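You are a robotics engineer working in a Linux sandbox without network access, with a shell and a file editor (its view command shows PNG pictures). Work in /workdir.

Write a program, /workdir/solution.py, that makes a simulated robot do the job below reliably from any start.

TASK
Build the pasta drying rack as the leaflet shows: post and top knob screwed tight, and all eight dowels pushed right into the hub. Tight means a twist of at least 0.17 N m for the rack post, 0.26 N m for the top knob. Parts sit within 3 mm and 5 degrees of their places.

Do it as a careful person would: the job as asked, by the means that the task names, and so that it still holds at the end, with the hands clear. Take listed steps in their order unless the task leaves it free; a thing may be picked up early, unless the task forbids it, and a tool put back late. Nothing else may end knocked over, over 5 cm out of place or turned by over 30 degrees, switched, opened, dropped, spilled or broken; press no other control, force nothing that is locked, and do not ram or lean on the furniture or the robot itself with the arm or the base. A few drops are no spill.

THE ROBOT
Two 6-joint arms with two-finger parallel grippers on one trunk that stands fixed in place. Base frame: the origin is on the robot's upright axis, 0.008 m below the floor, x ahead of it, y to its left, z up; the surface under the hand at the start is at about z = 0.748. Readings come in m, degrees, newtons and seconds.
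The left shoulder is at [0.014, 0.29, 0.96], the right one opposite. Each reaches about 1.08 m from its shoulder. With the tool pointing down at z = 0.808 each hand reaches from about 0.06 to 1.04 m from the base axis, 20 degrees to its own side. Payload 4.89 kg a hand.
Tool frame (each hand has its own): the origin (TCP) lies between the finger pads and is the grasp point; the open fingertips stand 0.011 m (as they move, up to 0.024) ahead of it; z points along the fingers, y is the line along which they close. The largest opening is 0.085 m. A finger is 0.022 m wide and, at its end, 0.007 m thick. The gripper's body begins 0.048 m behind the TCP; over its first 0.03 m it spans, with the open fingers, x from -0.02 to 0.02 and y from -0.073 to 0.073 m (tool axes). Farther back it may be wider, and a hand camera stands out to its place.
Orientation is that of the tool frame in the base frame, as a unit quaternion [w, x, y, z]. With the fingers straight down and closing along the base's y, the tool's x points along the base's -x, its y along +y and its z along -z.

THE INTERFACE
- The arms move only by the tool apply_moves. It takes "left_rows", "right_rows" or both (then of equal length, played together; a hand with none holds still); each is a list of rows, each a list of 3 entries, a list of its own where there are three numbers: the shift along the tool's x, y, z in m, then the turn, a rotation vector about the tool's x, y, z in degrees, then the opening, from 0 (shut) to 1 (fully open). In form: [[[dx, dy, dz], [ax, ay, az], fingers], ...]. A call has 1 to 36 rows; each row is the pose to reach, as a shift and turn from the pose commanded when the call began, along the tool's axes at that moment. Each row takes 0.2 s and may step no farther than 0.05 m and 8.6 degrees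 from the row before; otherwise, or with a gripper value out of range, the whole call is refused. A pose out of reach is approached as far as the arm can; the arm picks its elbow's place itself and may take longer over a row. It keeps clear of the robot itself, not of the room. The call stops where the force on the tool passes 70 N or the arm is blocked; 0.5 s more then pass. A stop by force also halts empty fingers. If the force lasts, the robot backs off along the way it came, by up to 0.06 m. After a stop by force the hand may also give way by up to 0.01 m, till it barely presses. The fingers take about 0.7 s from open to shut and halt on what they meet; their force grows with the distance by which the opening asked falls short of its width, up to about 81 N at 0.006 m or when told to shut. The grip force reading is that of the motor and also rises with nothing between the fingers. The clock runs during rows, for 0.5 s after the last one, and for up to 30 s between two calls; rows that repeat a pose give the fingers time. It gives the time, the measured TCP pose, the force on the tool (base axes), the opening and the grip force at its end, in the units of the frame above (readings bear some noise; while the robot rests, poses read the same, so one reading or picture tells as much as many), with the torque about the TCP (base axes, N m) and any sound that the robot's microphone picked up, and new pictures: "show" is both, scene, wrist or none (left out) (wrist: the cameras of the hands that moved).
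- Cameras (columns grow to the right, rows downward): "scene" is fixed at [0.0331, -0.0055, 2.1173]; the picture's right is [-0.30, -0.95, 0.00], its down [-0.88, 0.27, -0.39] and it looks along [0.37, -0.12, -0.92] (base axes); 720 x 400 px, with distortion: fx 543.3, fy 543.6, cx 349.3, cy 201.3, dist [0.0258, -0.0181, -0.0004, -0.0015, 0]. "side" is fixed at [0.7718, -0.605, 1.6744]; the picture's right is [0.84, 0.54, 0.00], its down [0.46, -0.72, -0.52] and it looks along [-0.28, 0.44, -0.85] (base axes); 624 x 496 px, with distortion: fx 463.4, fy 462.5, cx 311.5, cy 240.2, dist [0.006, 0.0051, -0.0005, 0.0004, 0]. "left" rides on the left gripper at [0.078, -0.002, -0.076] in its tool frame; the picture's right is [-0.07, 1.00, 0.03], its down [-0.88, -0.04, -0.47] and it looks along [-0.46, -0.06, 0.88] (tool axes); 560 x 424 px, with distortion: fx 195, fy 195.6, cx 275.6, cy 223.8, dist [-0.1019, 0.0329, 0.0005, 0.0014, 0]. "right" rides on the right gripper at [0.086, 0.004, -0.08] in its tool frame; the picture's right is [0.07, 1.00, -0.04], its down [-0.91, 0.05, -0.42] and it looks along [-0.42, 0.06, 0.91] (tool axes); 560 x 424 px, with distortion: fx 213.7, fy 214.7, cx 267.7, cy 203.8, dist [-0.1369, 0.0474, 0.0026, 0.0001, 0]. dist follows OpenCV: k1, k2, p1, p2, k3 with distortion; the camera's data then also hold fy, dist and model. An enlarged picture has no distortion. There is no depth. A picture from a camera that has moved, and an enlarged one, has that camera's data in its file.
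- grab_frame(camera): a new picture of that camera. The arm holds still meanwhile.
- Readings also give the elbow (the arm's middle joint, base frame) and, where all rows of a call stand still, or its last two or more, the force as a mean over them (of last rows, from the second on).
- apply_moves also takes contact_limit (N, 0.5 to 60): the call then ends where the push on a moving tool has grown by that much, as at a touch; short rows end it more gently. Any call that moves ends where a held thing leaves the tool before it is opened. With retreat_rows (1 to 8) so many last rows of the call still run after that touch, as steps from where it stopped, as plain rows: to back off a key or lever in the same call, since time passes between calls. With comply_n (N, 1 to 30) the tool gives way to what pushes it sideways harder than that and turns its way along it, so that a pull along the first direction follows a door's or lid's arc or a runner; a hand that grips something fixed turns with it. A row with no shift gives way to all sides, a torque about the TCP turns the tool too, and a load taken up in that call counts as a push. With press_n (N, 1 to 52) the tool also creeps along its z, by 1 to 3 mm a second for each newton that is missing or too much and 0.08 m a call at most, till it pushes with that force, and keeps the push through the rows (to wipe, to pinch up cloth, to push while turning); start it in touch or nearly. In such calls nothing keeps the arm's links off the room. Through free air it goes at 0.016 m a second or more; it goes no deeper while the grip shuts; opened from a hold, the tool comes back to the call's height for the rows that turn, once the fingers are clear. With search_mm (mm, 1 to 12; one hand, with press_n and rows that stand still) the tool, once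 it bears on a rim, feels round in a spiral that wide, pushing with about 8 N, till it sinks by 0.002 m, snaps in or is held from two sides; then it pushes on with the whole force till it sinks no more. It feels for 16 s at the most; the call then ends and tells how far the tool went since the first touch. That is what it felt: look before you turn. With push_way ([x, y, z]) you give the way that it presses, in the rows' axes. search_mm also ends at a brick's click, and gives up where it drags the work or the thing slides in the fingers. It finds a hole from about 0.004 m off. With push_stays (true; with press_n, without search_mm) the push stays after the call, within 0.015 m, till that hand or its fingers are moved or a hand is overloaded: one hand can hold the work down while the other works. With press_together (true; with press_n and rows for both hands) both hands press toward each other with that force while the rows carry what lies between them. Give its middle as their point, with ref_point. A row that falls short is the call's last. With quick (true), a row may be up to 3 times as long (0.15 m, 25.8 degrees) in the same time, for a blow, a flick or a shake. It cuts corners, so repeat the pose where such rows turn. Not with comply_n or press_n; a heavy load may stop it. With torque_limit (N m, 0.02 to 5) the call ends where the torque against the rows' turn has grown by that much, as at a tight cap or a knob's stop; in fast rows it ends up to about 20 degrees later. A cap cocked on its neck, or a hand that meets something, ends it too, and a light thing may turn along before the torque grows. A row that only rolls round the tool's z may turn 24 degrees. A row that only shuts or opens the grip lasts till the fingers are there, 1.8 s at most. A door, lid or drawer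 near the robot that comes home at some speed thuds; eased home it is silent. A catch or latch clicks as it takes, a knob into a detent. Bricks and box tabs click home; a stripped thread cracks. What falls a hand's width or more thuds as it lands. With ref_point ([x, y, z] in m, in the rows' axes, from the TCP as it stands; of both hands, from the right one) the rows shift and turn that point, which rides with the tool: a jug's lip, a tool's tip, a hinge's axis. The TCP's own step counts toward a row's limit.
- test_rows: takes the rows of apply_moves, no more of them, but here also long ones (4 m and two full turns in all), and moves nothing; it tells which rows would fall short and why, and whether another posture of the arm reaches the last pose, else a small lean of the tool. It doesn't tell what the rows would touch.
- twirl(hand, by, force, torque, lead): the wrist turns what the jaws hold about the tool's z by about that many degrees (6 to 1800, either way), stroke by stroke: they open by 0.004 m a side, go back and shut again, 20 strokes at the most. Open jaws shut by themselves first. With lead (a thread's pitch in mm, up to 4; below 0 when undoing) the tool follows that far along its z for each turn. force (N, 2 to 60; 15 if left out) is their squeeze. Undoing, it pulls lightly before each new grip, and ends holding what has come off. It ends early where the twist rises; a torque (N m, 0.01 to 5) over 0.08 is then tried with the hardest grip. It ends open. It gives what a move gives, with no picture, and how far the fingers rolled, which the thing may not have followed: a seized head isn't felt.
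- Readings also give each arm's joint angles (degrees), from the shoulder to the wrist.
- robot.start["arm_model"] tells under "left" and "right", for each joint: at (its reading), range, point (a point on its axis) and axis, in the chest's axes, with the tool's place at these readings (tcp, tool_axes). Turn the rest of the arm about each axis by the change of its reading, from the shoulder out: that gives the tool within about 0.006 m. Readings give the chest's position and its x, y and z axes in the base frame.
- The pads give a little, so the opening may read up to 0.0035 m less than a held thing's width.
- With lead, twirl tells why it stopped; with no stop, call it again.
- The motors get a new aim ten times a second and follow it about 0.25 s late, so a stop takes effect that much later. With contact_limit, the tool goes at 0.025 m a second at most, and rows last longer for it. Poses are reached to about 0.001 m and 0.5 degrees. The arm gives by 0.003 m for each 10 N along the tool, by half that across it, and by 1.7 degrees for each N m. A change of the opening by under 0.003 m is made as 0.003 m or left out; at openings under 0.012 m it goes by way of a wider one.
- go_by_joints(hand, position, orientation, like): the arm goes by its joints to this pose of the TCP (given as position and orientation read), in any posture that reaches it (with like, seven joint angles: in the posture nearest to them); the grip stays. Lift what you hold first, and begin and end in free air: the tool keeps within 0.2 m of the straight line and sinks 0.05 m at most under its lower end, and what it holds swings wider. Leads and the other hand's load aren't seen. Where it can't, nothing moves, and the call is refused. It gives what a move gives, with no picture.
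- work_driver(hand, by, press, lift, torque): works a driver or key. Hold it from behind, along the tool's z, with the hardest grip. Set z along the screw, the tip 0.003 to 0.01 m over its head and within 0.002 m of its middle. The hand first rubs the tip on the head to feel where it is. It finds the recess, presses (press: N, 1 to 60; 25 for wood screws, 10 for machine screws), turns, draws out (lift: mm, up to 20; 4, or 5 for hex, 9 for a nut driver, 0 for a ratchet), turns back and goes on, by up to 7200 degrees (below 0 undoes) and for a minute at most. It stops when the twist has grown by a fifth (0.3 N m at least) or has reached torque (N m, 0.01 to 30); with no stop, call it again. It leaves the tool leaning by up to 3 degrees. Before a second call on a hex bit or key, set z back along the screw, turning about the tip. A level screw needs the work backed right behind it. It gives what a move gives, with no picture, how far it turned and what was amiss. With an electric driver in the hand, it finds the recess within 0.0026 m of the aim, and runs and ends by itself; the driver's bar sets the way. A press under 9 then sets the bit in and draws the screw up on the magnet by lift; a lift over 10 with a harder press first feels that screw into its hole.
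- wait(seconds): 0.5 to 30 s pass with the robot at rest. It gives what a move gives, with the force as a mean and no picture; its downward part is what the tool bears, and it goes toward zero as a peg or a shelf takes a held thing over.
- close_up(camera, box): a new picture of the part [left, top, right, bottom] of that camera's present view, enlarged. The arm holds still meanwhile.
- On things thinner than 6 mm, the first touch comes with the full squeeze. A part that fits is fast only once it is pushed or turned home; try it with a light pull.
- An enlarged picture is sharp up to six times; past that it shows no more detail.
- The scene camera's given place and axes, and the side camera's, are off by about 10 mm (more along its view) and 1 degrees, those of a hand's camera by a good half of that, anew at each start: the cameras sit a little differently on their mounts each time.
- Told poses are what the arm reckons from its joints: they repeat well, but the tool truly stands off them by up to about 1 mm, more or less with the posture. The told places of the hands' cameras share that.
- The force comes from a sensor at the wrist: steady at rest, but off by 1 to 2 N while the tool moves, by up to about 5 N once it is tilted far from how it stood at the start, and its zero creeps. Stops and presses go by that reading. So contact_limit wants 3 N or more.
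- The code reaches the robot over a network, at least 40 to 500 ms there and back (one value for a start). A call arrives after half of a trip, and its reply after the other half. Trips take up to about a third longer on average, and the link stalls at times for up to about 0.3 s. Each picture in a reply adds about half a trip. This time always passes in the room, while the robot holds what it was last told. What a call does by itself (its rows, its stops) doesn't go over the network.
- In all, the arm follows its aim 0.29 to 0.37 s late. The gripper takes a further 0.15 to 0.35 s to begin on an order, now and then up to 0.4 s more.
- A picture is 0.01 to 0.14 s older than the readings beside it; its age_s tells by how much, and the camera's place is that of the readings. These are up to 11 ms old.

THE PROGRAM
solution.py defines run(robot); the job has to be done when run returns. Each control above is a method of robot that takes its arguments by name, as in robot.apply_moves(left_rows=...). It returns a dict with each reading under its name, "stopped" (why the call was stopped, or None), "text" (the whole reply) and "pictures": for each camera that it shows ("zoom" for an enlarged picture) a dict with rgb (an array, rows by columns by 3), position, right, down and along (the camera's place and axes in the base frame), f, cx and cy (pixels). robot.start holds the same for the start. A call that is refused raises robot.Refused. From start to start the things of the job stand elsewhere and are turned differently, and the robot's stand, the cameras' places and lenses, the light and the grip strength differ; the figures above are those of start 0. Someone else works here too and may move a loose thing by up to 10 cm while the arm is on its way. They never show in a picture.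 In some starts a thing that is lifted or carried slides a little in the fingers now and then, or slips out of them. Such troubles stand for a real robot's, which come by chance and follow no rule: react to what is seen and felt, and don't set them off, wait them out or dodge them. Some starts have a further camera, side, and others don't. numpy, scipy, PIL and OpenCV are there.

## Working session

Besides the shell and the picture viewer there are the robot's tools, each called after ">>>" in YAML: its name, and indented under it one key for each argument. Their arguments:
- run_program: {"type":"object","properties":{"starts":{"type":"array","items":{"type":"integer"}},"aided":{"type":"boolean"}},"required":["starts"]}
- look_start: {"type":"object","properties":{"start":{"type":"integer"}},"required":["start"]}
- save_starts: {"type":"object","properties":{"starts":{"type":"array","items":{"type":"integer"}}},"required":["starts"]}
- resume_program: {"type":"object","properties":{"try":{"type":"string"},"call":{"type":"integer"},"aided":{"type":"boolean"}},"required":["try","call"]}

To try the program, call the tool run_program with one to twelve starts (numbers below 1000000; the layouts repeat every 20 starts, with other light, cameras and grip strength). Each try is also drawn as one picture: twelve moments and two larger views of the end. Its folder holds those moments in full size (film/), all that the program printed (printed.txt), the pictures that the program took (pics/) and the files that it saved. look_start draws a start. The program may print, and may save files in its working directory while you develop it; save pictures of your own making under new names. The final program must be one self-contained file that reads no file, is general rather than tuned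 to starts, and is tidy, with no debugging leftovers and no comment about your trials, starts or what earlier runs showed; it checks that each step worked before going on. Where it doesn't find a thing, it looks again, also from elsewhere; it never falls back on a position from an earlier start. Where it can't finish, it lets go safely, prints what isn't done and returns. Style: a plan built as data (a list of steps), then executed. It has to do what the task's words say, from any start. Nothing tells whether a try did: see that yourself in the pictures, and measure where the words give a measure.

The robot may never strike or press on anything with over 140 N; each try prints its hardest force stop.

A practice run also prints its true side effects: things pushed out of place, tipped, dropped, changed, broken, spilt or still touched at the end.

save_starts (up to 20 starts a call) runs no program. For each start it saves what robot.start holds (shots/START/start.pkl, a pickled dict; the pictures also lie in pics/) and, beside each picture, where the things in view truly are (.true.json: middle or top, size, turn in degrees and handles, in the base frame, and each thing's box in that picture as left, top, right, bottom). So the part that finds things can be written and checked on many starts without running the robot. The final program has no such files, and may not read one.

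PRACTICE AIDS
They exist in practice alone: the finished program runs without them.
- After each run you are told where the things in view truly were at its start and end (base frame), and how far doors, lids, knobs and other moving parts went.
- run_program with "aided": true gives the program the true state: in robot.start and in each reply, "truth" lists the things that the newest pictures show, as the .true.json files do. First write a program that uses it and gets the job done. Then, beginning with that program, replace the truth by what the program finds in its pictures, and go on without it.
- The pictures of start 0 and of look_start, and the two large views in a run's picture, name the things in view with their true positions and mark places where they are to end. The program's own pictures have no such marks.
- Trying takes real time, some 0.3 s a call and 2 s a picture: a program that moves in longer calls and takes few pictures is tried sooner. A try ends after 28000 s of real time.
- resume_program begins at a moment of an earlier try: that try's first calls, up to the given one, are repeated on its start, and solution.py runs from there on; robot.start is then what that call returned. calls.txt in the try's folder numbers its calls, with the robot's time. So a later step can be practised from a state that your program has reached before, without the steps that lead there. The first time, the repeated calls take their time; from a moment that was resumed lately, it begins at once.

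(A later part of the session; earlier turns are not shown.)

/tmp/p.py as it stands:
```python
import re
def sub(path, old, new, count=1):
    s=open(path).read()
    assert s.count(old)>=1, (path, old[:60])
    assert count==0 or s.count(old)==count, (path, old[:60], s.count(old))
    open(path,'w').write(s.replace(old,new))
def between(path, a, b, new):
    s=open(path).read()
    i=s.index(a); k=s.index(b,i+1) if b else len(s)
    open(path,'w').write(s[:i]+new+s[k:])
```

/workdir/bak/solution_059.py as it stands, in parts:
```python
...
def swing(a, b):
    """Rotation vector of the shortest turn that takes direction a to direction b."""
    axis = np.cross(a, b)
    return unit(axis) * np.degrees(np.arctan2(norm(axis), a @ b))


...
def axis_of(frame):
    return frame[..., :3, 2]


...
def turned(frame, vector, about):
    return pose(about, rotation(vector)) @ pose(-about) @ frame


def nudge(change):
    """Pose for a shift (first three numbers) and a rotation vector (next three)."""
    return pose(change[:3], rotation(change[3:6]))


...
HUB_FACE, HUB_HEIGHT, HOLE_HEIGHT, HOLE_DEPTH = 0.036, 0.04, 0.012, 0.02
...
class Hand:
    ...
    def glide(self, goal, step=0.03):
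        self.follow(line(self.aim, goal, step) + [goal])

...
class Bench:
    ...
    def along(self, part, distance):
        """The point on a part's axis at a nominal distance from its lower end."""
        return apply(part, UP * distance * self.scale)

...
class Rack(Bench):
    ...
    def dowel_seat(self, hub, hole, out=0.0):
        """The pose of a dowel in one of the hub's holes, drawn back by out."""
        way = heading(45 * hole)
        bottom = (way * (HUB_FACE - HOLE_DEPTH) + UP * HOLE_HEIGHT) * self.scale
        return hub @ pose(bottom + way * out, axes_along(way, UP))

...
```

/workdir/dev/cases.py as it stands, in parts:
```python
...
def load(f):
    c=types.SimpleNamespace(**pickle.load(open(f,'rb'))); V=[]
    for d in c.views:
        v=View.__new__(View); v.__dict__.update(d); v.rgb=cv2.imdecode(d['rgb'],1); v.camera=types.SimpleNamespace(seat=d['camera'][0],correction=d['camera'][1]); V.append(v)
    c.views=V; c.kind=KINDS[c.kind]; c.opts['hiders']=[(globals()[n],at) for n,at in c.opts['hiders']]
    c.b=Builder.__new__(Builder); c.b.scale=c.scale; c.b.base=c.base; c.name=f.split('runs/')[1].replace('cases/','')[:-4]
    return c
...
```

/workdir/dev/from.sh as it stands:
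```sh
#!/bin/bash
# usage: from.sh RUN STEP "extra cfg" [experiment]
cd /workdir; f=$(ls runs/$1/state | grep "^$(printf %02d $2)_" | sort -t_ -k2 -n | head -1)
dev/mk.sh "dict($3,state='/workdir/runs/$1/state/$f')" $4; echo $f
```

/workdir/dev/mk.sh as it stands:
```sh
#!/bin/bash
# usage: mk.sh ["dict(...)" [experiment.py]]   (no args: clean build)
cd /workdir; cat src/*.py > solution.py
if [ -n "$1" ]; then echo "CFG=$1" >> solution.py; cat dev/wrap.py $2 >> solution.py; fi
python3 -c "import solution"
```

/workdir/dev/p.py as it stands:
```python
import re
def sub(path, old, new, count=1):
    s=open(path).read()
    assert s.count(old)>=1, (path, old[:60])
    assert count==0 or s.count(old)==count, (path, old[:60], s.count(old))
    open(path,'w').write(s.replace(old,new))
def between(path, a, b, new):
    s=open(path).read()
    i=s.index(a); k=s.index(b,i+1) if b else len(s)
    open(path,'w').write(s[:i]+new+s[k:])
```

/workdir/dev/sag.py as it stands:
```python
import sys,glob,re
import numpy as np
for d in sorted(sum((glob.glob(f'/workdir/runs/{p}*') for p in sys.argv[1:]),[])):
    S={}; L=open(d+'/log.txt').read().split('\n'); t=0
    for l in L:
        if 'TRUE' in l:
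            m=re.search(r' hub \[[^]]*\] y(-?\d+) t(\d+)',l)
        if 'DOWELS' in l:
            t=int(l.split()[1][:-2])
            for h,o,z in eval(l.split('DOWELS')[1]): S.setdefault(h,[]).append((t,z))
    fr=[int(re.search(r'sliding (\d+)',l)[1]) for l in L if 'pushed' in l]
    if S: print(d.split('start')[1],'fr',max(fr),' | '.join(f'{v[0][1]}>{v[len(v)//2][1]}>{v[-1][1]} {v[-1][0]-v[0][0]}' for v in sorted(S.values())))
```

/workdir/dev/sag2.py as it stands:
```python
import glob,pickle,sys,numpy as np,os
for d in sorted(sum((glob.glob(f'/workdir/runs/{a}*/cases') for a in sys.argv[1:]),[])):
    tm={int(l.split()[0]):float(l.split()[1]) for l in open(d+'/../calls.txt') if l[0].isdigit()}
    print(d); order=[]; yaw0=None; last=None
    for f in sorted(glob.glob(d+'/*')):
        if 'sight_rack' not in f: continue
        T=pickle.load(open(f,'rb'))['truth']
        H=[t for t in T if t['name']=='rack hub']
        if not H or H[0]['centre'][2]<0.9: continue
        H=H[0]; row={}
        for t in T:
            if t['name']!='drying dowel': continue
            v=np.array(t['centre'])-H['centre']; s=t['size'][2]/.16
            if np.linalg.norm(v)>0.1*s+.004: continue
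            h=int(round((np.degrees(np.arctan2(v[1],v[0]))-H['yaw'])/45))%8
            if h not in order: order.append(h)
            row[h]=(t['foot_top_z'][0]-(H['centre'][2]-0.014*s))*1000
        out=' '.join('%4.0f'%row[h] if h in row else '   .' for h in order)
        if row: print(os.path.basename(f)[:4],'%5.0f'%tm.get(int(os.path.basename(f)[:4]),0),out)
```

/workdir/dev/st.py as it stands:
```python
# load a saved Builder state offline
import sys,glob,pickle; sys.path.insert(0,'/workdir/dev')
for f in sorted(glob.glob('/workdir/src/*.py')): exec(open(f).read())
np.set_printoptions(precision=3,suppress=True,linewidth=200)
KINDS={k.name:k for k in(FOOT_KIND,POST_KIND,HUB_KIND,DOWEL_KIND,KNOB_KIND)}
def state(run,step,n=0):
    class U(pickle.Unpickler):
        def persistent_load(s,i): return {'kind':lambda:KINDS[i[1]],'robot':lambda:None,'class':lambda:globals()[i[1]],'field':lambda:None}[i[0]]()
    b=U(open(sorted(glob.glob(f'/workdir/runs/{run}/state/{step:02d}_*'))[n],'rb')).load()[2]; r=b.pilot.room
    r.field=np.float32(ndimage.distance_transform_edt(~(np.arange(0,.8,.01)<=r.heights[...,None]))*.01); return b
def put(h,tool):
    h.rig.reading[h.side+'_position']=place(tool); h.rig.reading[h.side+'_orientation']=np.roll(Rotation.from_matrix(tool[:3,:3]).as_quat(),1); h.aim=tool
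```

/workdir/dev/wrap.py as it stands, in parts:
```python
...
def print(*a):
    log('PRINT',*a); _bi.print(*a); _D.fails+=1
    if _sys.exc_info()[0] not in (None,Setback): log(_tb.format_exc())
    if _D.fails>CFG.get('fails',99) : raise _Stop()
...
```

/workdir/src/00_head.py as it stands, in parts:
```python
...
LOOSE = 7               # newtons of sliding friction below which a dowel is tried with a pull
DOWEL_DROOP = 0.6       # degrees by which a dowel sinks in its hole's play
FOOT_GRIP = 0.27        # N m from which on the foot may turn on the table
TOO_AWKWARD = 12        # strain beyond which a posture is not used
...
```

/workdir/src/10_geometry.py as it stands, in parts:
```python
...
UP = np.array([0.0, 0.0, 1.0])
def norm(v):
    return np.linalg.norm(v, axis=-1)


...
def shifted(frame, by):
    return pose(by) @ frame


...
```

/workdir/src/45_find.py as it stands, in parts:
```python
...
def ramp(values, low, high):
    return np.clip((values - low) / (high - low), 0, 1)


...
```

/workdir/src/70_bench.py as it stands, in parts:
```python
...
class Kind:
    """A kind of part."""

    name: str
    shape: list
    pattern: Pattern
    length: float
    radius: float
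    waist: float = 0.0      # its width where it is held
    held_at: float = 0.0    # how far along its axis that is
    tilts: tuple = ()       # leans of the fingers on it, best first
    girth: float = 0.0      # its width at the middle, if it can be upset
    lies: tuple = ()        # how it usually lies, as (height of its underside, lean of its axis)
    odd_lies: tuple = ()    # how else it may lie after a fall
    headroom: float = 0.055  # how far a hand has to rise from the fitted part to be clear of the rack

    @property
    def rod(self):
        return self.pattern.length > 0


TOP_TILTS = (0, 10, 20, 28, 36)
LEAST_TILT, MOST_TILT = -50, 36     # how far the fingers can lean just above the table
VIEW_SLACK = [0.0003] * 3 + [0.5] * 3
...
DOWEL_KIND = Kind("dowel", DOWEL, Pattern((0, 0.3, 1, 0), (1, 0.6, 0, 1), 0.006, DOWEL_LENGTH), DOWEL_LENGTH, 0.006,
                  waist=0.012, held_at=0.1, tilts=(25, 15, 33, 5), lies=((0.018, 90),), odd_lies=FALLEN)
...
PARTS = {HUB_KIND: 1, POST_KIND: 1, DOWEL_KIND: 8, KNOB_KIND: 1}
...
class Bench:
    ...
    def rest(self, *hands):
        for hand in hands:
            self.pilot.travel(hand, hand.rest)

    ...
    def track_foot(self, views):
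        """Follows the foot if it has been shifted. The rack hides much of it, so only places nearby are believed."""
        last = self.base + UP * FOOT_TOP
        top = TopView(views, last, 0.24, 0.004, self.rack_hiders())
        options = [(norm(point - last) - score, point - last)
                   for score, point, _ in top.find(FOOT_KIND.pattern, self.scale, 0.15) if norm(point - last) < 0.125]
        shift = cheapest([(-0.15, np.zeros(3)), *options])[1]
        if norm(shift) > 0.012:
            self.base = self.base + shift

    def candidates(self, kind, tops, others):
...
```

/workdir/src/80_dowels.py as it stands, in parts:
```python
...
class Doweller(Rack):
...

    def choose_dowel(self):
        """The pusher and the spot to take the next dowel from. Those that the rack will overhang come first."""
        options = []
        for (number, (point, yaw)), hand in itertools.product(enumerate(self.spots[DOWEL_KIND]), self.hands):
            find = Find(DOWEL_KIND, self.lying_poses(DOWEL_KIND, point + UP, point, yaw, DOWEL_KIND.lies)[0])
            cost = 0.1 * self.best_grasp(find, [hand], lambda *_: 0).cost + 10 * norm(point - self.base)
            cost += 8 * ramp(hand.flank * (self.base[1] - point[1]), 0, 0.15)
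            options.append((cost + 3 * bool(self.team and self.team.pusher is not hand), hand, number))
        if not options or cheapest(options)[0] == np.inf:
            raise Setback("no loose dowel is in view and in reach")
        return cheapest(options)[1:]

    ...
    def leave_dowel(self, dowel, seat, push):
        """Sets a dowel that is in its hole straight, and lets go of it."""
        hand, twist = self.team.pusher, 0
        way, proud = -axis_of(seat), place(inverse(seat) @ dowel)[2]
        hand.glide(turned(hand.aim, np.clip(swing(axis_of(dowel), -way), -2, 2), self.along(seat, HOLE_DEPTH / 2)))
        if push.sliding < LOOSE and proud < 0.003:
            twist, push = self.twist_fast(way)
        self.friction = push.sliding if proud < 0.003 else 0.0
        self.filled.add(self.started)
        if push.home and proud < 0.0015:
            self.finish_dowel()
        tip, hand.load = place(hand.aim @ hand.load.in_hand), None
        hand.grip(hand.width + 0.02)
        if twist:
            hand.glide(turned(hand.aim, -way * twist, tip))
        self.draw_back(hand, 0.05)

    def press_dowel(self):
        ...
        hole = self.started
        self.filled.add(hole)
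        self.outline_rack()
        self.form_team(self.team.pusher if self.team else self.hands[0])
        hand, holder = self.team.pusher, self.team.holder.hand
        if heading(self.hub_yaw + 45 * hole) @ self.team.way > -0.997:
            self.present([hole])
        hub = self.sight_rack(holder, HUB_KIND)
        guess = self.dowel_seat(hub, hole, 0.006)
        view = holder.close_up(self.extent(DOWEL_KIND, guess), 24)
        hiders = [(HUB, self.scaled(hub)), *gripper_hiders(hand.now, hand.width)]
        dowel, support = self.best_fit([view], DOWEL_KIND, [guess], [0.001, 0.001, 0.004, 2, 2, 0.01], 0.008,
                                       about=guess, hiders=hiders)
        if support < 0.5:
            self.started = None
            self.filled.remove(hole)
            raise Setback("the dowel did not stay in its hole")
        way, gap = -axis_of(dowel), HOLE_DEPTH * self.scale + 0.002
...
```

```bash
cd /workdir && cat > dev/t.py <<'E'
from p import *
sub('src/00_head.py','''DOWEL_DROOP = 0.6       # degrees by which a dowel sinks in its hole's play
''','''DOWEL_DROOP = 0.6       # degrees by which a dowel sinks while it is pushed in
DOWEL_RISE = 1.5        # degrees by which it is left raised, because it slowly settles in its hole's play
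''')
sub('src/80_dowels.py','''        hand.glide(turned(hand.aim, np.clip(swing(axis_of(dowel), -way), -2, 2), self.along(seat, HOLE_DEPTH / 2)))
''','''        straighten = np.clip(swing(axis_of(dowel), -way), -2, 2) + seat[:3, 1] * DOWEL_RISE
        hand.glide(turned(hand.aim, straighten, self.along(seat, HOLE_DEPTH / 2)))
''')
sub('src/80_dowels.py','''        guess = self.dowel_seat(hub, hole, 0.006)
''','''        guess = self.dowel_seat(hub, hole, 0.006) @ nudge([0, 0, 0, 0, DOWEL_RISE - DOWEL_DROOP, 0])
''')
E
python3 dev/t.py && dev/mk.sh "dict(fails=6)" && diff <(cat src/*.py) bak/solution_059.py
```

```text
25,26c25
< DOWEL_DROOP = 0.6       # degrees by which a dowel sinks while it is pushed in
< DOWEL_RISE = 1.5        # degrees by which it is left raised, because it slowly settles in its hole's play
---
> DOWEL_DROOP = 0.6       # degrees by which a dowel sinks in its hole's play
2060,2061c2059
<         straighten = np.clip(swing(axis_of(dowel), -way), -2, 2) + seat[:3, 1] * DOWEL_RISE
<         hand.glide(turned(hand.aim, straighten, self.along(seat, HOLE_DEPTH / 2)))
---
>         hand.glide(turned(hand.aim, np.clip(swing(axis_of(dowel), -way), -2, 2), self.along(seat, HOLE_DEPTH / 2)))
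2084c2082
<         guess = self.dowel_seat(hub, hole, 0.006) @ nudge([0, 0, 0, 0, DOWEL_RISE - DOWEL_DROOP, 0])
---
>         guess = self.dowel_seat(hub, hole, 0.006)
```

>>> run_program:
  starts: [140,173,179,156,161]
  aided: true

```text
start 140: the program ran to its end; ended at 1316 s after 752 calls; force stops 0; side effects: none; picture: runs/061_start140/film.png
truly, at the start (base frame, m): marble foot middle [0.659, -0.197, 0.765], turned 9.0 degrees; rack hub middle [0.574, -0.019, 0.77], turned -90.0 degrees; drying dowel middle [0.656, 0.264, 0.774], turned -134.0 degrees; drying dowel middle [0.626, 0.228, 0.774], turned -134.0 degrees; drying dowel middle [0.595, 0.192, 0.774], turned -134.0 degrees; drying dowel middle [0.558, 0.164, 0.774], turned -134.0 degrees; drying dowel middle [0.439, -0.394, 0.774], turned -71.0 degrees; drying dowel middle [0.458, -0.438, 0.774], turned -71.0 degrees; drying dowel middle [0.466, -0.483, 0.774], turned -71.0 degrees; drying dowel middle [0.484, -0.526, 0.774], turned -71.0 degrees; rack post middle [0.455, -0.06, 0.784], turned 18.0 degrees; top knob middle [0.634, -0.382, 0.766], turned 11.0 degrees; tumbler middle [0.577, -0.676, 0.794], turned 122.0 degrees; balsamic bottle middle [0.73, -0.597, 0.824], turned 98.0 degrees; dowel cradle middle [0.462, -0.46, 0.76], turned -71.0 degrees; post cradle middle [0.448, -0.034, 0.764], turned 18.0 degrees
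truly, at the end (base frame, m): marble foot middle [0.662, -0.198, 0.765], turned 4.0 degrees; rack hub middle [0.661, -0.199, 1.032], turned -60.0 degrees; drying dowel middle [0.609, -0.109, 1.024], turned -149.0 degrees; drying dowel middle [0.571, -0.251, 1.023], turned 120.0 degrees; drying dowel middle [0.714, -0.288, 1.023], turned -149.0 degrees; drying dowel middle [0.751, -0.146, 1.022], turned 121.0 degrees; drying dowel middle [0.635, -0.299, 1.02], turned 165.0 degrees; drying dowel middle [0.762, -0.224, 1.021], turned -104.0 degrees; drying dowel middle [0.687, -0.098, 1.021], turned -14.0 degrees; drying dowel middle [0.561, -0.172, 1.021], turned 75.0 degrees; rack post middle [0.662, -0.198, 0.917], turned 178.0 degrees; top knob middle [0.662, -0.198, 1.072], turned -24.0 degrees; dowel cradle middle [0.462, -0.459, 0.76], turned -71.0 degrees
The rack is built.

start 173: the program ran to its end; ended at 2018 s after 1052 calls; force stops 0; side effects: none; picture: runs/061_start173/film.png
truly, at the start (base frame, m): marble foot middle [0.865, -0.033, 0.756], turned -83.0 degrees; rack hub middle [0.875, 0.174, 0.76], turned -111.0 degrees; drying dowel middle [0.777, 0.399, 0.765], turned -86.0 degrees; drying dowel middle [0.784, 0.354, 0.765], turned -86.0 degrees; drying dowel middle [0.79, 0.309, 0.765], turned -86.0 degrees; drying dowel middle [0.787, 0.264, 0.765], turned -86.0 degrees; drying dowel middle [0.839, -0.24, 0.765], turned -69.0 degrees; drying dowel middle [0.858, -0.281, 0.765], turned -69.0 degrees; drying dowel middle [0.868, -0.325, 0.765], turned -69.0 degrees; drying dowel middle [0.888, -0.366, 0.765], turned -69.0 degrees; rack post middle [0.695, -0.002, 0.774], turned -168.0 degrees; top knob middle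 [0.941, -0.131, 0.757], turned 115.0 degrees; dowel cradle middle [0.785, 0.331, 0.751], turned -86.0 degrees; post cradle middle [0.688, 0.022, 0.755], turned 12.0 degrees
truly, at the end (base frame, m): marble foot middle [0.862, -0.035, 0.756], turned -88.0 degrees; rack hub middle [0.862, -0.035, 1.014], turned -167.0 degrees; drying dowel middle [0.96, -0.011, 1.005], turned 104.0 degrees; drying dowel middle [0.838, 0.063, 1.006], turned -166.0 degrees; drying dowel middle [0.886, -0.132, 1.005], turned 14.0 degrees; drying dowel middle [0.764, -0.058, 1.004], turned -77.0 degrees; drying dowel middle [0.808, -0.12, 1.003], turned -33.0 degrees; drying dowel middle [0.776, 0.018, 1.003], turned -122.0 degrees; drying dowel middle [0.915, 0.051, 1.003], turned 148.0 degrees; drying dowel middle [0.947, -0.088, 1.003], turned 58.0 degrees; rack post middle [0.862, -0.035, 0.904], turned -167.0 degrees; top knob middle [0.862, -0.035, 1.053], turned -137.0 degrees
The rack is built.

start 179: the program ran to its end; ended at 1566 s after 807 calls; force stops 0; side effects: none; picture: runs/061_start179/film.png
truly, at the start (base frame, m): marble foot middle [0.649, 0.013, 0.761], turned 178.0 degrees; rack hub middle [0.66, 0.216, 0.766], turned 61.0 degrees; drying dowel middle [0.521, 0.439, 0.77], turned -82.0 degrees; drying dowel middle [0.531, 0.395, 0.77], turned -82.0 degrees; drying dowel middle [0.54, 0.35, 0.77], turned -82.0 degrees; drying dowel middle [0.541, 0.304, 0.77], turned -82.0 degrees; drying dowel middle [0.6, -0.242, 0.77], turned -75.0 degrees; drying dowel middle [0.615, -0.284, 0.77], turned -75.0 degrees; drying dowel middle [0.621, -0.33, 0.77], turned -75.0 degrees; drying dowel middle [0.636, -0.372, 0.77], turned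 -75.0 degrees; rack post middle [0.427, 0.046, 0.779], turned 14.0 degrees; top knob middle [0.673, -0.144, 0.762], turned -83.0 degrees; dowel cradle middle [0.618, -0.307, 0.757], turned -75.0 degrees; dowel cradle middle [0.534, 0.372, 0.757], turned -82.0 degrees; post cradle middle [0.422, 0.072, 0.76], turned 14.0 degrees; leaflet middle [0.907, 0.265, 0.873], turned -94.0 degrees
truly, at the end (base frame, m): marble foot middle [0.65, 0.012, 0.761], turned 172.0 degrees; rack hub middle [0.65, 0.012, 1.021], turned 54.0 degrees; drying dowel middle [0.568, 0.072, 1.013], turned -126.0 degrees; drying dowel middle [0.709, 0.093, 1.013], turned -36.0 degrees; drying dowel middle [0.732, -0.048, 1.011], turned 54.0 degrees; drying dowel middle [0.59, -0.07, 1.011], turned -36.0 degrees; drying dowel middle [0.55, -0.004, 1.01], turned -81.0 degrees; drying dowel middle [0.666, -0.088, 1.01], turned 9.0 degrees; drying dowel middle [0.634, 0.112, 1.011], turned 8.0 degrees; drying dowel middle [0.75, 0.027, 1.011], turned -82.0 degrees; rack post middle [0.65, 0.012, 0.91], turned 88.0 degrees; top knob middle [0.65, 0.012, 1.06], turned 8.0 degrees
Trying to put the top knob where the dowels will not overhang it: the knob has moved
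Trying to slide the hub onto the post: the hub slipped out of the left hand
Trying to slide the hub onto the post: the post is not seen where the rack should stand
The rack is built.

start 156: the program ran to its end; ended at 1168 s after 702 calls; force stops 0; side effects: none; picture: runs/061_start156/film.png
truly, at the start (base frame, m): marble foot middle [0.701, 0.089, 0.75], turned -90.0 degrees; rack hub middle [0.584, 0.283, 0.754], turned 32.0 degrees; drying dowel middle [0.615, 0.504, 0.758], turned -64.0 degrees; drying dowel middle [0.637, 0.466, 0.758], turned -64.0 degrees; drying dowel middle [0.66, 0.427, 0.758], turned -64.0 degrees; drying dowel middle [0.674, 0.385, 0.758], turned -64.0 degrees; drying dowel middle [0.696, -0.151, 0.758], turned -113.0 degrees; drying dowel middle [0.681, -0.193, 0.758], turned -113.0 degrees; drying dowel middle [0.657, -0.232, 0.758], turned -113.0 degrees; drying dowel middle [0.642, -0.274, 0.758], turned -113.0 degrees; rack post middle [0.557, 0.039, 0.767], turned 177.0 degrees; top knob middle [0.838, 0.04, 0.751], turned -168.0 degrees; dowel cradle middle [0.648, 0.445, 0.745], turned -64.0 degrees; dowel cradle middle [0.669, -0.213, 0.745], turned -113.0 degrees; leaflet middle [0.913, 0.382, 0.862], turned -83.0 degrees; post cradle middle [0.557, 0.064, 0.749], turned -3.0 degrees
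truly, at the end (base frame, m): marble foot middle [0.711, 0.085, 0.75], turned -104.0 degrees; rack hub middle [0.711, 0.085, 1.004], turned -139.0 degrees; drying dowel middle [0.785, 0.15, 0.997], turned -49.0 degrees; drying dowel middle [0.646, 0.16, 0.997], turned 41.0 degrees; drying dowel middle [0.775, 0.01, 0.996], turned 41.0 degrees; drying dowel middle [0.636, 0.02, 0.995], turned -49.0 degrees; drying dowel middle [0.612, 0.091, 0.994], turned 86.0 degrees; drying dowel middle [0.717, 0.183, 0.993], turned -4.0 degrees; drying dowel middle [0.704, -0.014, 0.994], turned 176.0 degrees; drying dowel middle [0.809, 0.078, 0.995], turned 86.0 degrees; rack post middle [0.711, 0.085, 0.895], turned 178.0 degrees; top knob middle [0.711, 0.085, 1.042], turned 115.0 degrees; chilli oil bottle middle [0.437, 0.563, 0.834], turned 42.0 degrees
The rack is built.

start 161: the program ran to its end; ended at 1547 s after 820 calls; force stops 0; side effects: none; picture: runs/061_start161/film.png
truly, at the start (base frame, m): marble foot middle [0.706, -0.052, 0.75], turned -69.0 degrees; rack hub middle [0.644, 0.095, 0.754], turned -97.0 degrees; drying dowel middle [0.653, 0.303, 0.758], turned -127.0 degrees; drying dowel middle [0.63, 0.267, 0.758], turned -127.0 degrees; drying dowel middle [0.607, 0.231, 0.758], turned -127.0 degrees; drying dowel middle [0.577, 0.201, 0.758], turned -127.0 degrees; drying dowel middle [0.641, -0.341, 0.758], turned -55.0 degrees; drying dowel middle [0.668, -0.374, 0.758], turned -55.0 degrees; drying dowel middle [0.688, -0.413, 0.758], turned -55.0 degrees; drying dowel middle [0.714, -0.446, 0.758], turned -55.0 degrees; rack post middle [0.482, -0.075, 0.767], turned 171.0 degrees; top knob middle [0.565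, -0.215, 0.751], turned -65.0 degrees; dowel cradle middle [0.617, 0.25, 0.745], turned -127.0 degrees; dowel cradle middle [0.678, -0.394, 0.745], turned -55.0 degrees; leaflet middle [0.937, 0.049, 0.863], turned -89.0 degrees; post cradle middle [0.485, -0.051, 0.749], turned -9.0 degrees
truly, at the end (base frame, m): marble foot middle [0.71, -0.053, 0.75], turned -78.0 degrees; rack hub middle [0.71, -0.053, 0.993], turned -141.0 degrees; drying dowel middle [0.804, -0.063, 0.984], turned 84.0 degrees; drying dowel middle [0.7, -0.147, 0.984], turned 174.0 degrees; drying dowel middle [0.616, -0.043, 0.983], turned 84.0 degrees; drying dowel middle [0.72, 0.041, 0.983], turned -6.0 degrees; drying dowel middle [0.784, 0.006, 0.985], turned 129.0 degrees; drying dowel middle [0.65, 0.02, 0.984], turned -141.0 degrees; drying dowel middle [0.77, -0.127, 0.986], turned 39.0 degrees; drying dowel middle [0.636, -0.112, 0.987], turned -51.0 degrees; rack post middle [0.71, -0.053, 0.889], turned 104.0 degrees; top knob middle [0.71, -0.053, 1.03], turned -44.0 degrees
The rack is built.
```

```bash
cd /workdir && python3 dev/sag.py 061; python3 dev/sag2.py 061_start140 061_start156; grep -h "leave off" runs/061_start140/log.txt
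```

```text
140 fr 43 1.6>-1.4>-3.4 915 | 1.6>-1.4>-2.4 825 | 1.6>-0.4>-2.4 737 | 0.6>-1.4>-2.4 647 | 0.6>-0.4>-1.4 543 | 0.6>0.6>-0.4 454 | 0.6>0.6>-0.4 367 | 0.6>1.6>0.6 281
156 fr 13 -0.7>0.3>-2.7 759 | 0.3>-0.7>-1.7 691 | 1.3>0.3>-1.7 622 | -0.7>0.3>-0.7 552 | 1.3>0.3>-0.7 476 | 0.3>1.3>0.3 411 | 2.3>2.3>1.3 343 | 2.3>1.3>1.3 277
161 fr 40 -0.1>-2.1>-2.1 1046 | -0.1>0.9>-2.1 898 | -1.1>-1.1>-1.1 802 | -0.1>0.9>-1.1 725 | -0.1>-0.1>-1.1 573 | -0.1>-0.1>-0.1 449 | -0.1>0.9>0.9 324 | 0.9>2.9>1.9 194
173 fr 41 -0.6>-4.6>-2.6 1470 | -1.6>-0.6>-2.6 1337 | -1.6>-1.6>-2.6 1202 | -1.6>-0.6>-2.6 1055 | -1.6>-1.6>-1.6 895 | -0.6>0.4>-0.6 752 | 1.4>1.4>-0.6 655 | -0.6>1.4>0.4 519
179 fr 33 0.4>-0.6>-2.6 909 | 0.4>1.4>-2.6 837 | 0.4>-1.6>-1.6 743 | 0.4>0.4>-1.6 652 | -0.6>0.4>-1.6 548 | 0.4>-0.6>-1.6 474 | -0.6>1.4>0.4 329 | -0.6>1.4>0.4 243
/workdir/runs/061_start140/cases
0200   393   -1
0214   413   -2
0228   445   -2
0256   483   -1   -1
0270   503   -2   -2
0282   532   -2   -2
0309   571   -1   -1   -1
0323   590   -1   -1   -1
0335   619   -1   -1   -1
0364   662   -1   -1   -1   -2
0375   677   -1   -1   -2   -2
0381   688   -1   -1   -2   -2
0382   688   -1   -1   -2   -2
0390   703   -1   -1   -2   -2
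0401   722   -1   -1   -2   -2
0426   764   -1   -1   -1   -1   -2
0439   784   -2   -1   -1   -2   -2
0452   816   -2   -1   -1   -1   -2
0478   855   -3   -3   -1   -1   -2   -1
0491   874   -3   -2   -1   -1   -2   -2
0503   904   -3   -2   -1   -1   -2   -2
0530   941   -4   -2   -1   -1   -1   -1   -1
0543   961   -4   -3   -3   -1   -2   -1   -2
0556   985   -4   -3   -3   -1   -2   -1   -2
0585  1028   -3   -3   -5   -3   -1   -1   -1   -2
0607  1063   -5   -4   -4   -2   -2   -1   -2   -2
0621  1089   -5   -4   -4   -2   -2   -1   -2   -2
/workdir/runs/061_start156/cases
0205   402   -2
0218   419   -2
0230   444   -2
0251   469   -2   -2
0264   487   -2   -2
0276   513   -2   -2
0298   539   -2   -2   -1
0311   557   -2   -2   -1
0322   578   -2   -2   -1
0345   608   -1   -1   -1   -2
0356   623   -2   -2   -1   -2
0361   632   -2   -2   -1   -2
0362   632   -2   -2   -1   -2
0369   643   -2   -2   -1   -2
0380   662   -2   -2   -1   -2
0399   684   -2   -2   -1   -2   -2
0412   702   -2   -2   -1   -2   -3
0423   727   -2   -2   -1   -2   -3
0442   750   -1   -1   -2   -2   -2   -3
0455   766   -3   -2   -1   -2   -3   -3
0467   793   -3   -2   -1   -2   -3   -3
0488   818   -4   -2   -1   -1   -3   -3   -3
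0501   836   -4   -2   -2   -1   -3   -3   -3
0512   862   -4   -2   -2   -1   -3   -3   -3
0530   883   -4   -2   -2   -1   -2   -2   -2   -2
0552   918   -4   -2   -3   -1   -3   -3   -3   -3
0567   947   -5   -3   -3   -2   -2   -3   -3   -3
[202 393s] leave off [-0.5 -0.6 -0.7] deg [1.6 0.5] seat up -0.4
[258 483s] leave off [-0.3 -0.6 -1. ] deg [0.8 0.2] seat up -0.3
[311 571s] leave off [-0.5 -0.5 -0.8] deg [1.3 0.2] seat up -0.1
[366 661s] leave off [-0.4 -0.4 -0.8] deg [1.4 0.7] seat up -0.5
[428 764s] leave off [-0.3  0.4 -0.3] deg [ 1.5 -0.3] seat up -0.3
[480 854s] leave off [-0.2  0.3 -0.4] deg [ 1.4 -0.1] seat up -0.5
[532 941s] leave off [-0.4  0.2 -0.6] deg [1.1 0. ] seat up -0.2
[587 1028s] leave off [ 0.   0.2 -0.4] deg [1.6 0. ] seat up -0.4
```

```bash
cd /workdir && cat > dev/e_sag.py <<'E'
def experiment(b,robot):
    h=b.team.holder.hand; b.rest(b.team.pusher); R=[]
    for k in range(36): robot.wait(seconds=30)
    a=h.aim
    for k in range(30):
        h.glide(turned(shifted(a,UP*0.0001*k),UP*0.3*k,b.base),0.002)
        R.append(robot.grab_frame(camera=h.side)['truth']+robot.grab_frame(camera='side' if 'side' in robot.start['pictures'] else 'scene')['truth'])
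    _pk.dump(R,open('sag.pkl','wb'))
E
dev/from.sh 061_start140 13 "fails=3" dev/e_sag.py
```

```text
13_591.pkl
```

>>> resume_program:
  try: "061_start140"
  call: 591
  aided: true

```text
start 140: the program ran to its end; ended at 2187 s after 127 calls; force stops 0; side effects: rack hub is still touched; picture: runs/062_start140/film.png
truly, at the start (base frame, m): marble foot middle [0.659, -0.197, 0.765], turned 9.0 degrees; rack hub middle [0.574, -0.019, 0.77], turned -90.0 degrees; drying dowel middle [0.656, 0.264, 0.774], turned -134.0 degrees; drying dowel middle [0.626, 0.228, 0.774], turned -134.0 degrees; drying dowel middle [0.595, 0.192, 0.774], turned -134.0 degrees; drying dowel middle [0.558, 0.164, 0.774], turned -134.0 degrees; drying dowel middle [0.439, -0.394, 0.774], turned -71.0 degrees; drying dowel middle [0.458, -0.438, 0.774], turned -71.0 degrees; drying dowel middle [0.466, -0.483, 0.774], turned -71.0 degrees; drying dowel middle [0.484, -0.526, 0.774], turned -71.0 degrees; rack post middle [0.455, -0.06, 0.784], turned 18.0 degrees; top knob middle [0.634, -0.382, 0.766], turned 11.0 degrees; tumbler middle [0.577, -0.676, 0.794], turned 122.0 degrees; balsamic bottle middle [0.73, -0.597, 0.824], turned 98.0 degrees; dowel cradle middle [0.462, -0.46, 0.76], turned -71.0 degrees; post cradle middle [0.448, -0.034, 0.764], turned 18.0 degrees
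truly, at the end (base frame, m): marble foot middle [0.662, -0.198, 0.765], turned 8.0 degrees; rack hub middle [0.661, -0.197, 1.034], turned -47.0 degrees; drying dowel middle [0.591, -0.121, 1.022], turned -138.0 degrees; drying dowel middle [0.585, -0.267, 1.022], turned 133.0 degrees; drying dowel middle [0.731, -0.274, 1.022], turned -138.0 degrees; drying dowel middle [0.738, -0.127, 1.022], turned 133.0 degrees; drying dowel middle [0.656, -0.301, 1.022], turned 177.0 degrees; drying dowel middle [0.765, -0.201, 1.022], turned -92.0 degrees; drying dowel middle [0.666, -0.094, 1.022], turned -2.0 degrees; drying dowel middle [0.558, -0.192, 1.022], turned 87.0 degrees; rack post middle [0.662, -0.198, 0.917], turned -178.0 degrees; top knob middle [0.63, -0.47, 0.766], turned 41.0 degrees; leaflet middle [0.901, 0.043, 0.882], turned -98.0 degrees; post cradle middle [0.447, -0.035, 0.764], turned 18.0 degrees
```

```bash
cd /workdir; ls runs/062_start140; python3 - <<'E'
import pickle,numpy as np
R=pickle.load(open('/workdir/runs/062_start140/sag.pkl','rb'))
Z=[];L=[];U=[];Rr=[];Tl=[];S=[]
for T in R:
    H=[t for t in T if t['name']=='rack hub'][0]; hz=(H['centre'][2]+sum(H['foot_top_z']))/3
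    D={tuple(t['centre']):t for t in T if t['name']=='drying dowel'}.values()
    if len(D)!=8: continue
    for t in D:
        v=np.array(t['centre'])-H['centre']; Z.append(t['centre'][2]-hz); L.append(t['foot_top_z'][0]-hz); U.append(t['foot_top_z'][1]-hz); Rr.append(np.hypot(*v[:2])); Tl.append(abs(t['tilt']-90))
s=1.083
print(len(Z)/8,'middle',np.mean(Z)*1000+8*s,'tip',np.mean(L)*1000+14*s,'inner',np.mean(U)*1000+2*s,'radial',np.mean(Rr)*1000-96*s,'tilt',np.mean(Tl))
E
```

```text
calls.txt
film
film.png
log.txt
pics
printed.txt
sag.pkl
solution.py
27.0 middle -3.03507407407405 tip -7.379666666666676 inner 1.3234074074073954 radial -0.18659256884099307 tilt 2.087962962962963
```

```bash
cd /workdir && python3 - <<'E'
import glob,pickle,numpy as np,json
for d in ('053_start173','061_start173','061_start179','061_start161'):
    o=[]
    for f in sorted(glob.glob(f'/workdir/runs/{d}/cases/*press_dowel*')):
        c=pickle.load(open(f,'rb')); P=c['result'][0]; m=P[:3,3]+P[:3,2]*0.08*c['scale']
        t=min((t for t in c['truth'] if t['name']=='drying dowel'),key=lambda t:np.linalg.norm(m-t['centre']))
        o.append('%.1f/%.1f/%.2f'%((m[2]-t['centre'][2])*1000,np.degrees(P[2,2]),c['result'][1]))
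    print(d,*o)
S=[]
for n in range(20):
    for f in glob.glob(f'/workdir/shots/{n}/pics/*.true.json'):
        T=json.load(open(f)); T=T if isinstance(T,list) else T.get('things',T); d=[t for t in T if t['name']=='drying dowel']
        if d: S.append(round(max(d[0]['size'])/.16,3)); break
print(S)
E
grep -n -B7 -A8 "post is not seen" runs/061_start179/log.txt | cut -c1-200
```

```text
053_start173 0.4/-1.7/0.92 1.0/-1.1/0.91 1.2/-0.0/0.94 -0.1/-0.5/1.00 0.7/-1.6/1.00 0.1/-1.3/1.00
061_start173 -0.2/-0.2/0.93 0.6/0.2/0.91 0.5/1.1/0.92 -0.2/0.1/1.00 0.1/-0.3/1.00 0.2/-0.2/1.00
061_start179 -0.2/-0.3/0.99
061_start161 -0.2/-0.5/0.99 -1.0/-0.2/0.99 0.0/-0.2/0.96 -0.2/-0.3/0.99 -0.9/-0.1/0.93 -0.5/-0.0/0.98
[1.081, 0.988, 0.988, 0.994, 1.038, 1.031, 0.956, 0.931, 0.994, 0.956, 0.944, 0.969, 0.969, 1.05, 1.019, 1.044, 1.031, 0.944, 1.056, 1.056]
76-[193 416s] == STEP 4 slide the hub onto the post real 349
77-[194 416s] TRUE foot [650  14 761] y178 t0 post [650  14 910] y94 t0  hub [658 216 766] y63 t0 knob [ 780 -261  762] y-44 t0
78-[194 416s] DOWELS []
79-[199 428s] locate hub at [658 216 765] ax [-0.002  0.     1.   ] sup 0.88 err [-0.4 -0.3 -0.7] true yaw 63.0 tilt 0 2
80-[199 428s] grasp cost 0.90 left z [ 0.47 -0.03 -0.88]
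81-[205 441s] fetched left w 0.0353 in_hand [18.553  0.    49.858] [-0.467  0.    -0.884]
82-[207 448s] load hub at [ 604  -36 1098] ax [0.005 0.008 1.   ] sup 0.86 err [0.4 0.1 0.1] true yaw 33.0 tilt 1 in_hand [18.749 -0.03  49.891] [-0.468  0.002 -0.884]
83:[208 448s] PRINT Trying to slide the hub onto the post: the post is not seen where the rack should stand
84-[211 465s]   note ["stopped in row 22 (left hand): the force on the tool changed by as much as was asked; the commanded pose now lies on the row's line, as far along as t"]
85-[222 487s] spots {'hub': [(654, 210)], 'post': [], 'dowel': [(614, -284), (600, -242), (618, -332), (540, 304), (634, -374), (540, 350), (530, 392), (520, 438)], 'knob': [(780, -262)]}
86-[222 487s] == STEP 4 slide the hub onto the post real 424
87-[223 487s] TRUE foot [650  14 761] y178 t0 post [650  14 910] y94 t0  hub [657 215 766] y63 t0 knob [ 780 -261  762] y-44 t0
88-[223 487s] DOWELS []
89-[228 500s] locate hub at [657 215 765] ax [-0.002  0.002  1.   ] sup 0.82 err [-0.1  0.4 -0.6] true yaw 63.0 tilt 0 2
90-[228 500s] grasp cost 0.90 left z [ 0.47 -0.03 -0.88]
91-[234 527s] fetched left w 0.0353 in_hand [18.39   0.    49.964] [-0.466 -0.    -0.885]
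```

```bash
cd /workdir && sed -n 66,76p runs/061_start179/log.txt | cut -c1-180; sed -n 92,95p runs/061_start179/log.txt | cut -c1-180; ls runs/061_start179/state; cat > dev/t2.py <<'E'
from st import *
for k in range(3):
    b=state('061_start179',4,k); print(k,(b.base*1000).round(1))
E
cd dev && python3 t2.py
```

```text
[161 353s]    twist 0.50 at 1.6 [ 0.6 -0.8  4.7]
[163 356s] tighten 0.4793324233517464
[168 369s] == STEP 4 slide the hub onto the post real 306
[169 369s] TRUE foot [650  14 761] y178 t0 post [650  14 910] y94 t0  hub [660 216 766] y61 t0 knob [ 780 -261  762] y-44 t0
[169 369s] DOWELS []
[175 381s] locate hub at [660 216 765] ax [-0.005  0.     1.   ] sup 0.86 err [-0.5  0.5 -0.8] true yaw 61.0 tilt 0 2
[175 381s] grasp cost 0.90 left z [ 0.47 -0.03 -0.88]
[182 394s]   note ['stopped in row 5 (left hand): the held thing left the tool; the commanded pose is now the measured one']
[182 394s] PRINT Trying to slide the hub onto the post: the hub slipped out of the left hand
[193 416s] spots {'hub': [(654, 222)], 'post': [], 'dowel': [(636, -372), (520, 438), (598, -240), (620, -330), (538, 348), (616, -282), (528, 392), (538, 302)], 'knob': [(778, -26
[193 416s] == STEP 4 slide the hub onto the post real 349
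[236 534s] load hub at [ 607  -48 1097] ax [ 0.    -0.004  1.   ] sup 0.83 err [ 0.2 -0.1 -0.6] true yaw 33.0 tilt 0 in_hand [18.32   0.157 49.97 ] [-0.466 -0.003 -0.885]
[237 534s] rack left post at [651  14 908] ax [-0.  0.  1.] sup 0.97 err [ 1.   0.1 -1.8] true yaw 94.0 tilt 0 yaw 0.0
[240 542s]   note ["stopped in row 15 (left hand): the force on the tool changed by as much as was asked; the commanded pose now lies on the row's line, as far along as t"]
[241 562s]   note ['the left tool went since the first touch: [0.0009, -0.0004, -0.0003]']
01_35.pkl
01_51.pkl
02_71.pkl
03_96.pkl
04_169.pkl
04_194.pkl
04_223.pkl
05_244.pkl
06_301.pkl
07_347.pkl
08_398.pkl
09_448.pkl
10_510.pkl
11_555.pkl
12_635.pkl
13_684.pkl
14_687.pkl
15_718.pkl
16_806.pkl
0 [650.1  13.9 744.5]
1 [646.1  25.9 744.5]
2 [650.1  13.9 744.5]
```

```bash
cd /workdir && cat > dev/t.py <<'E'
from p import *
sub('src/00_head.py','''DOWEL_RISE = 1.5        # degrees by which it is left raised, because it slowly settles in its hole's play
''','''DOWEL_PLAY = 2.0        # degrees by which it can lean in its hole
''')
sub('src/80_dowels.py','seat[:3, 1] * DOWEL_RISE','seat[:3, 1] * self.allowance')
sub('src/80_dowels.py','nudge([0, 0, 0, 0, DOWEL_RISE - DOWEL_DROOP, 0])','nudge([0, 0, 0, 0, self.allowance - DOWEL_DROOP, 0])')
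sub('src/80_dowels.py','''    def choose_dowel(self):
''','''    @property
    def allowance(self):
        """Degrees by which a dowel is left raised, because it slowly settles while the remaining ones go in."""
        return DOWEL_PLAY * (1 + self.wanted[DOWEL_KIND]) / (1 + PARTS[DOWEL_KIND])

    def choose_dowel(self):
''')
sub('src/70_bench.py','''        """Follows the foot if it has been shifted. The rack hides much of it, so only places nearby are believed."""
''','''        """Follows the foot if it has been shifted.

        The rack hides much of it, so only places nearby are believed, and small shifts only in part.
        """
''')
sub('src/70_bench.py','''        if norm(shift) > 0.012:
            self.base = self.base + shift
''','''        self.base = self.base + shift * ramp(norm(shift), 0.008, 0.022)
''')
E
python3 dev/t.py && dev/mk.sh "dict(fails=6)" && (cd dev && python3 refoot.py | cut -c1-120)
```

```text
242 640_right [(0.3, 6)] [0, 8, 71, 11]
242 658_left [(0.26, 14)] [7, 25, 71, 100]
242 688_right [(0.24, 8)] [0, 9, 71, 100]
242 707_left [(0.27, 20)] [17, 36, 71, 100]
242 737_right [(0.25, 29)] [29, 29, 71, 100]
049_start153 3 [(0.47, 4), (0.18, 223)] [0, 4, 3, 9]
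049_start153 3 [(0.44, 4), (0.14, 207)] [0, 8, 14, 13]
049_start153 8 [(0.61, 0), (0.12, 232)] [0, 1, 3, 4]
049_start153 8 [(0.5, 0), (0.13, 224)] [0, 1, 3, 9]
049_start153 15 [(0.34, 6), (0.16, 232)] [0, 8, 71, 8]
049_start153 15 [(0.45, 6)] [0, 8, 14, 9]
049_start153 15 [(0.51, 4)] [0, 3, 71, 0]
049_start153 15 [(0.45, 4)] [3, 11, 71, 6]
049_start153 15 [(0.3, 13), (0.15, 223)] [4, 8, 71, 13]
051_start153 1 [(0.63, 4), (0.18, 223)] [0, 4, 6, 4]
052_start142 4 [(0.64, 4)] [0, 3, 3, 6]
052_start144 4 [(0.68, 6), (0.17, 184)] [0, 5, 6, 4]
052_start144 9 [(0.43, 6)] [0, 5, 14, 9]
052_start149 4 [(0.65, 4), (0.18, 177)] [0, 3, 3, 4]
053_start163 14 [(0.4, 4)] [0, 3, 71, 100]
053_start167 1 [(0.7, 4), (0.21, 202)] [0, 3, 3, 4]
053_start179 1 [(0.76, 4), (0.14, 210)] [0, 3, 3, 4]
053_start179 4 [(0.44, 12), (0.11, 198)] [3, 12, 14, 13]
```

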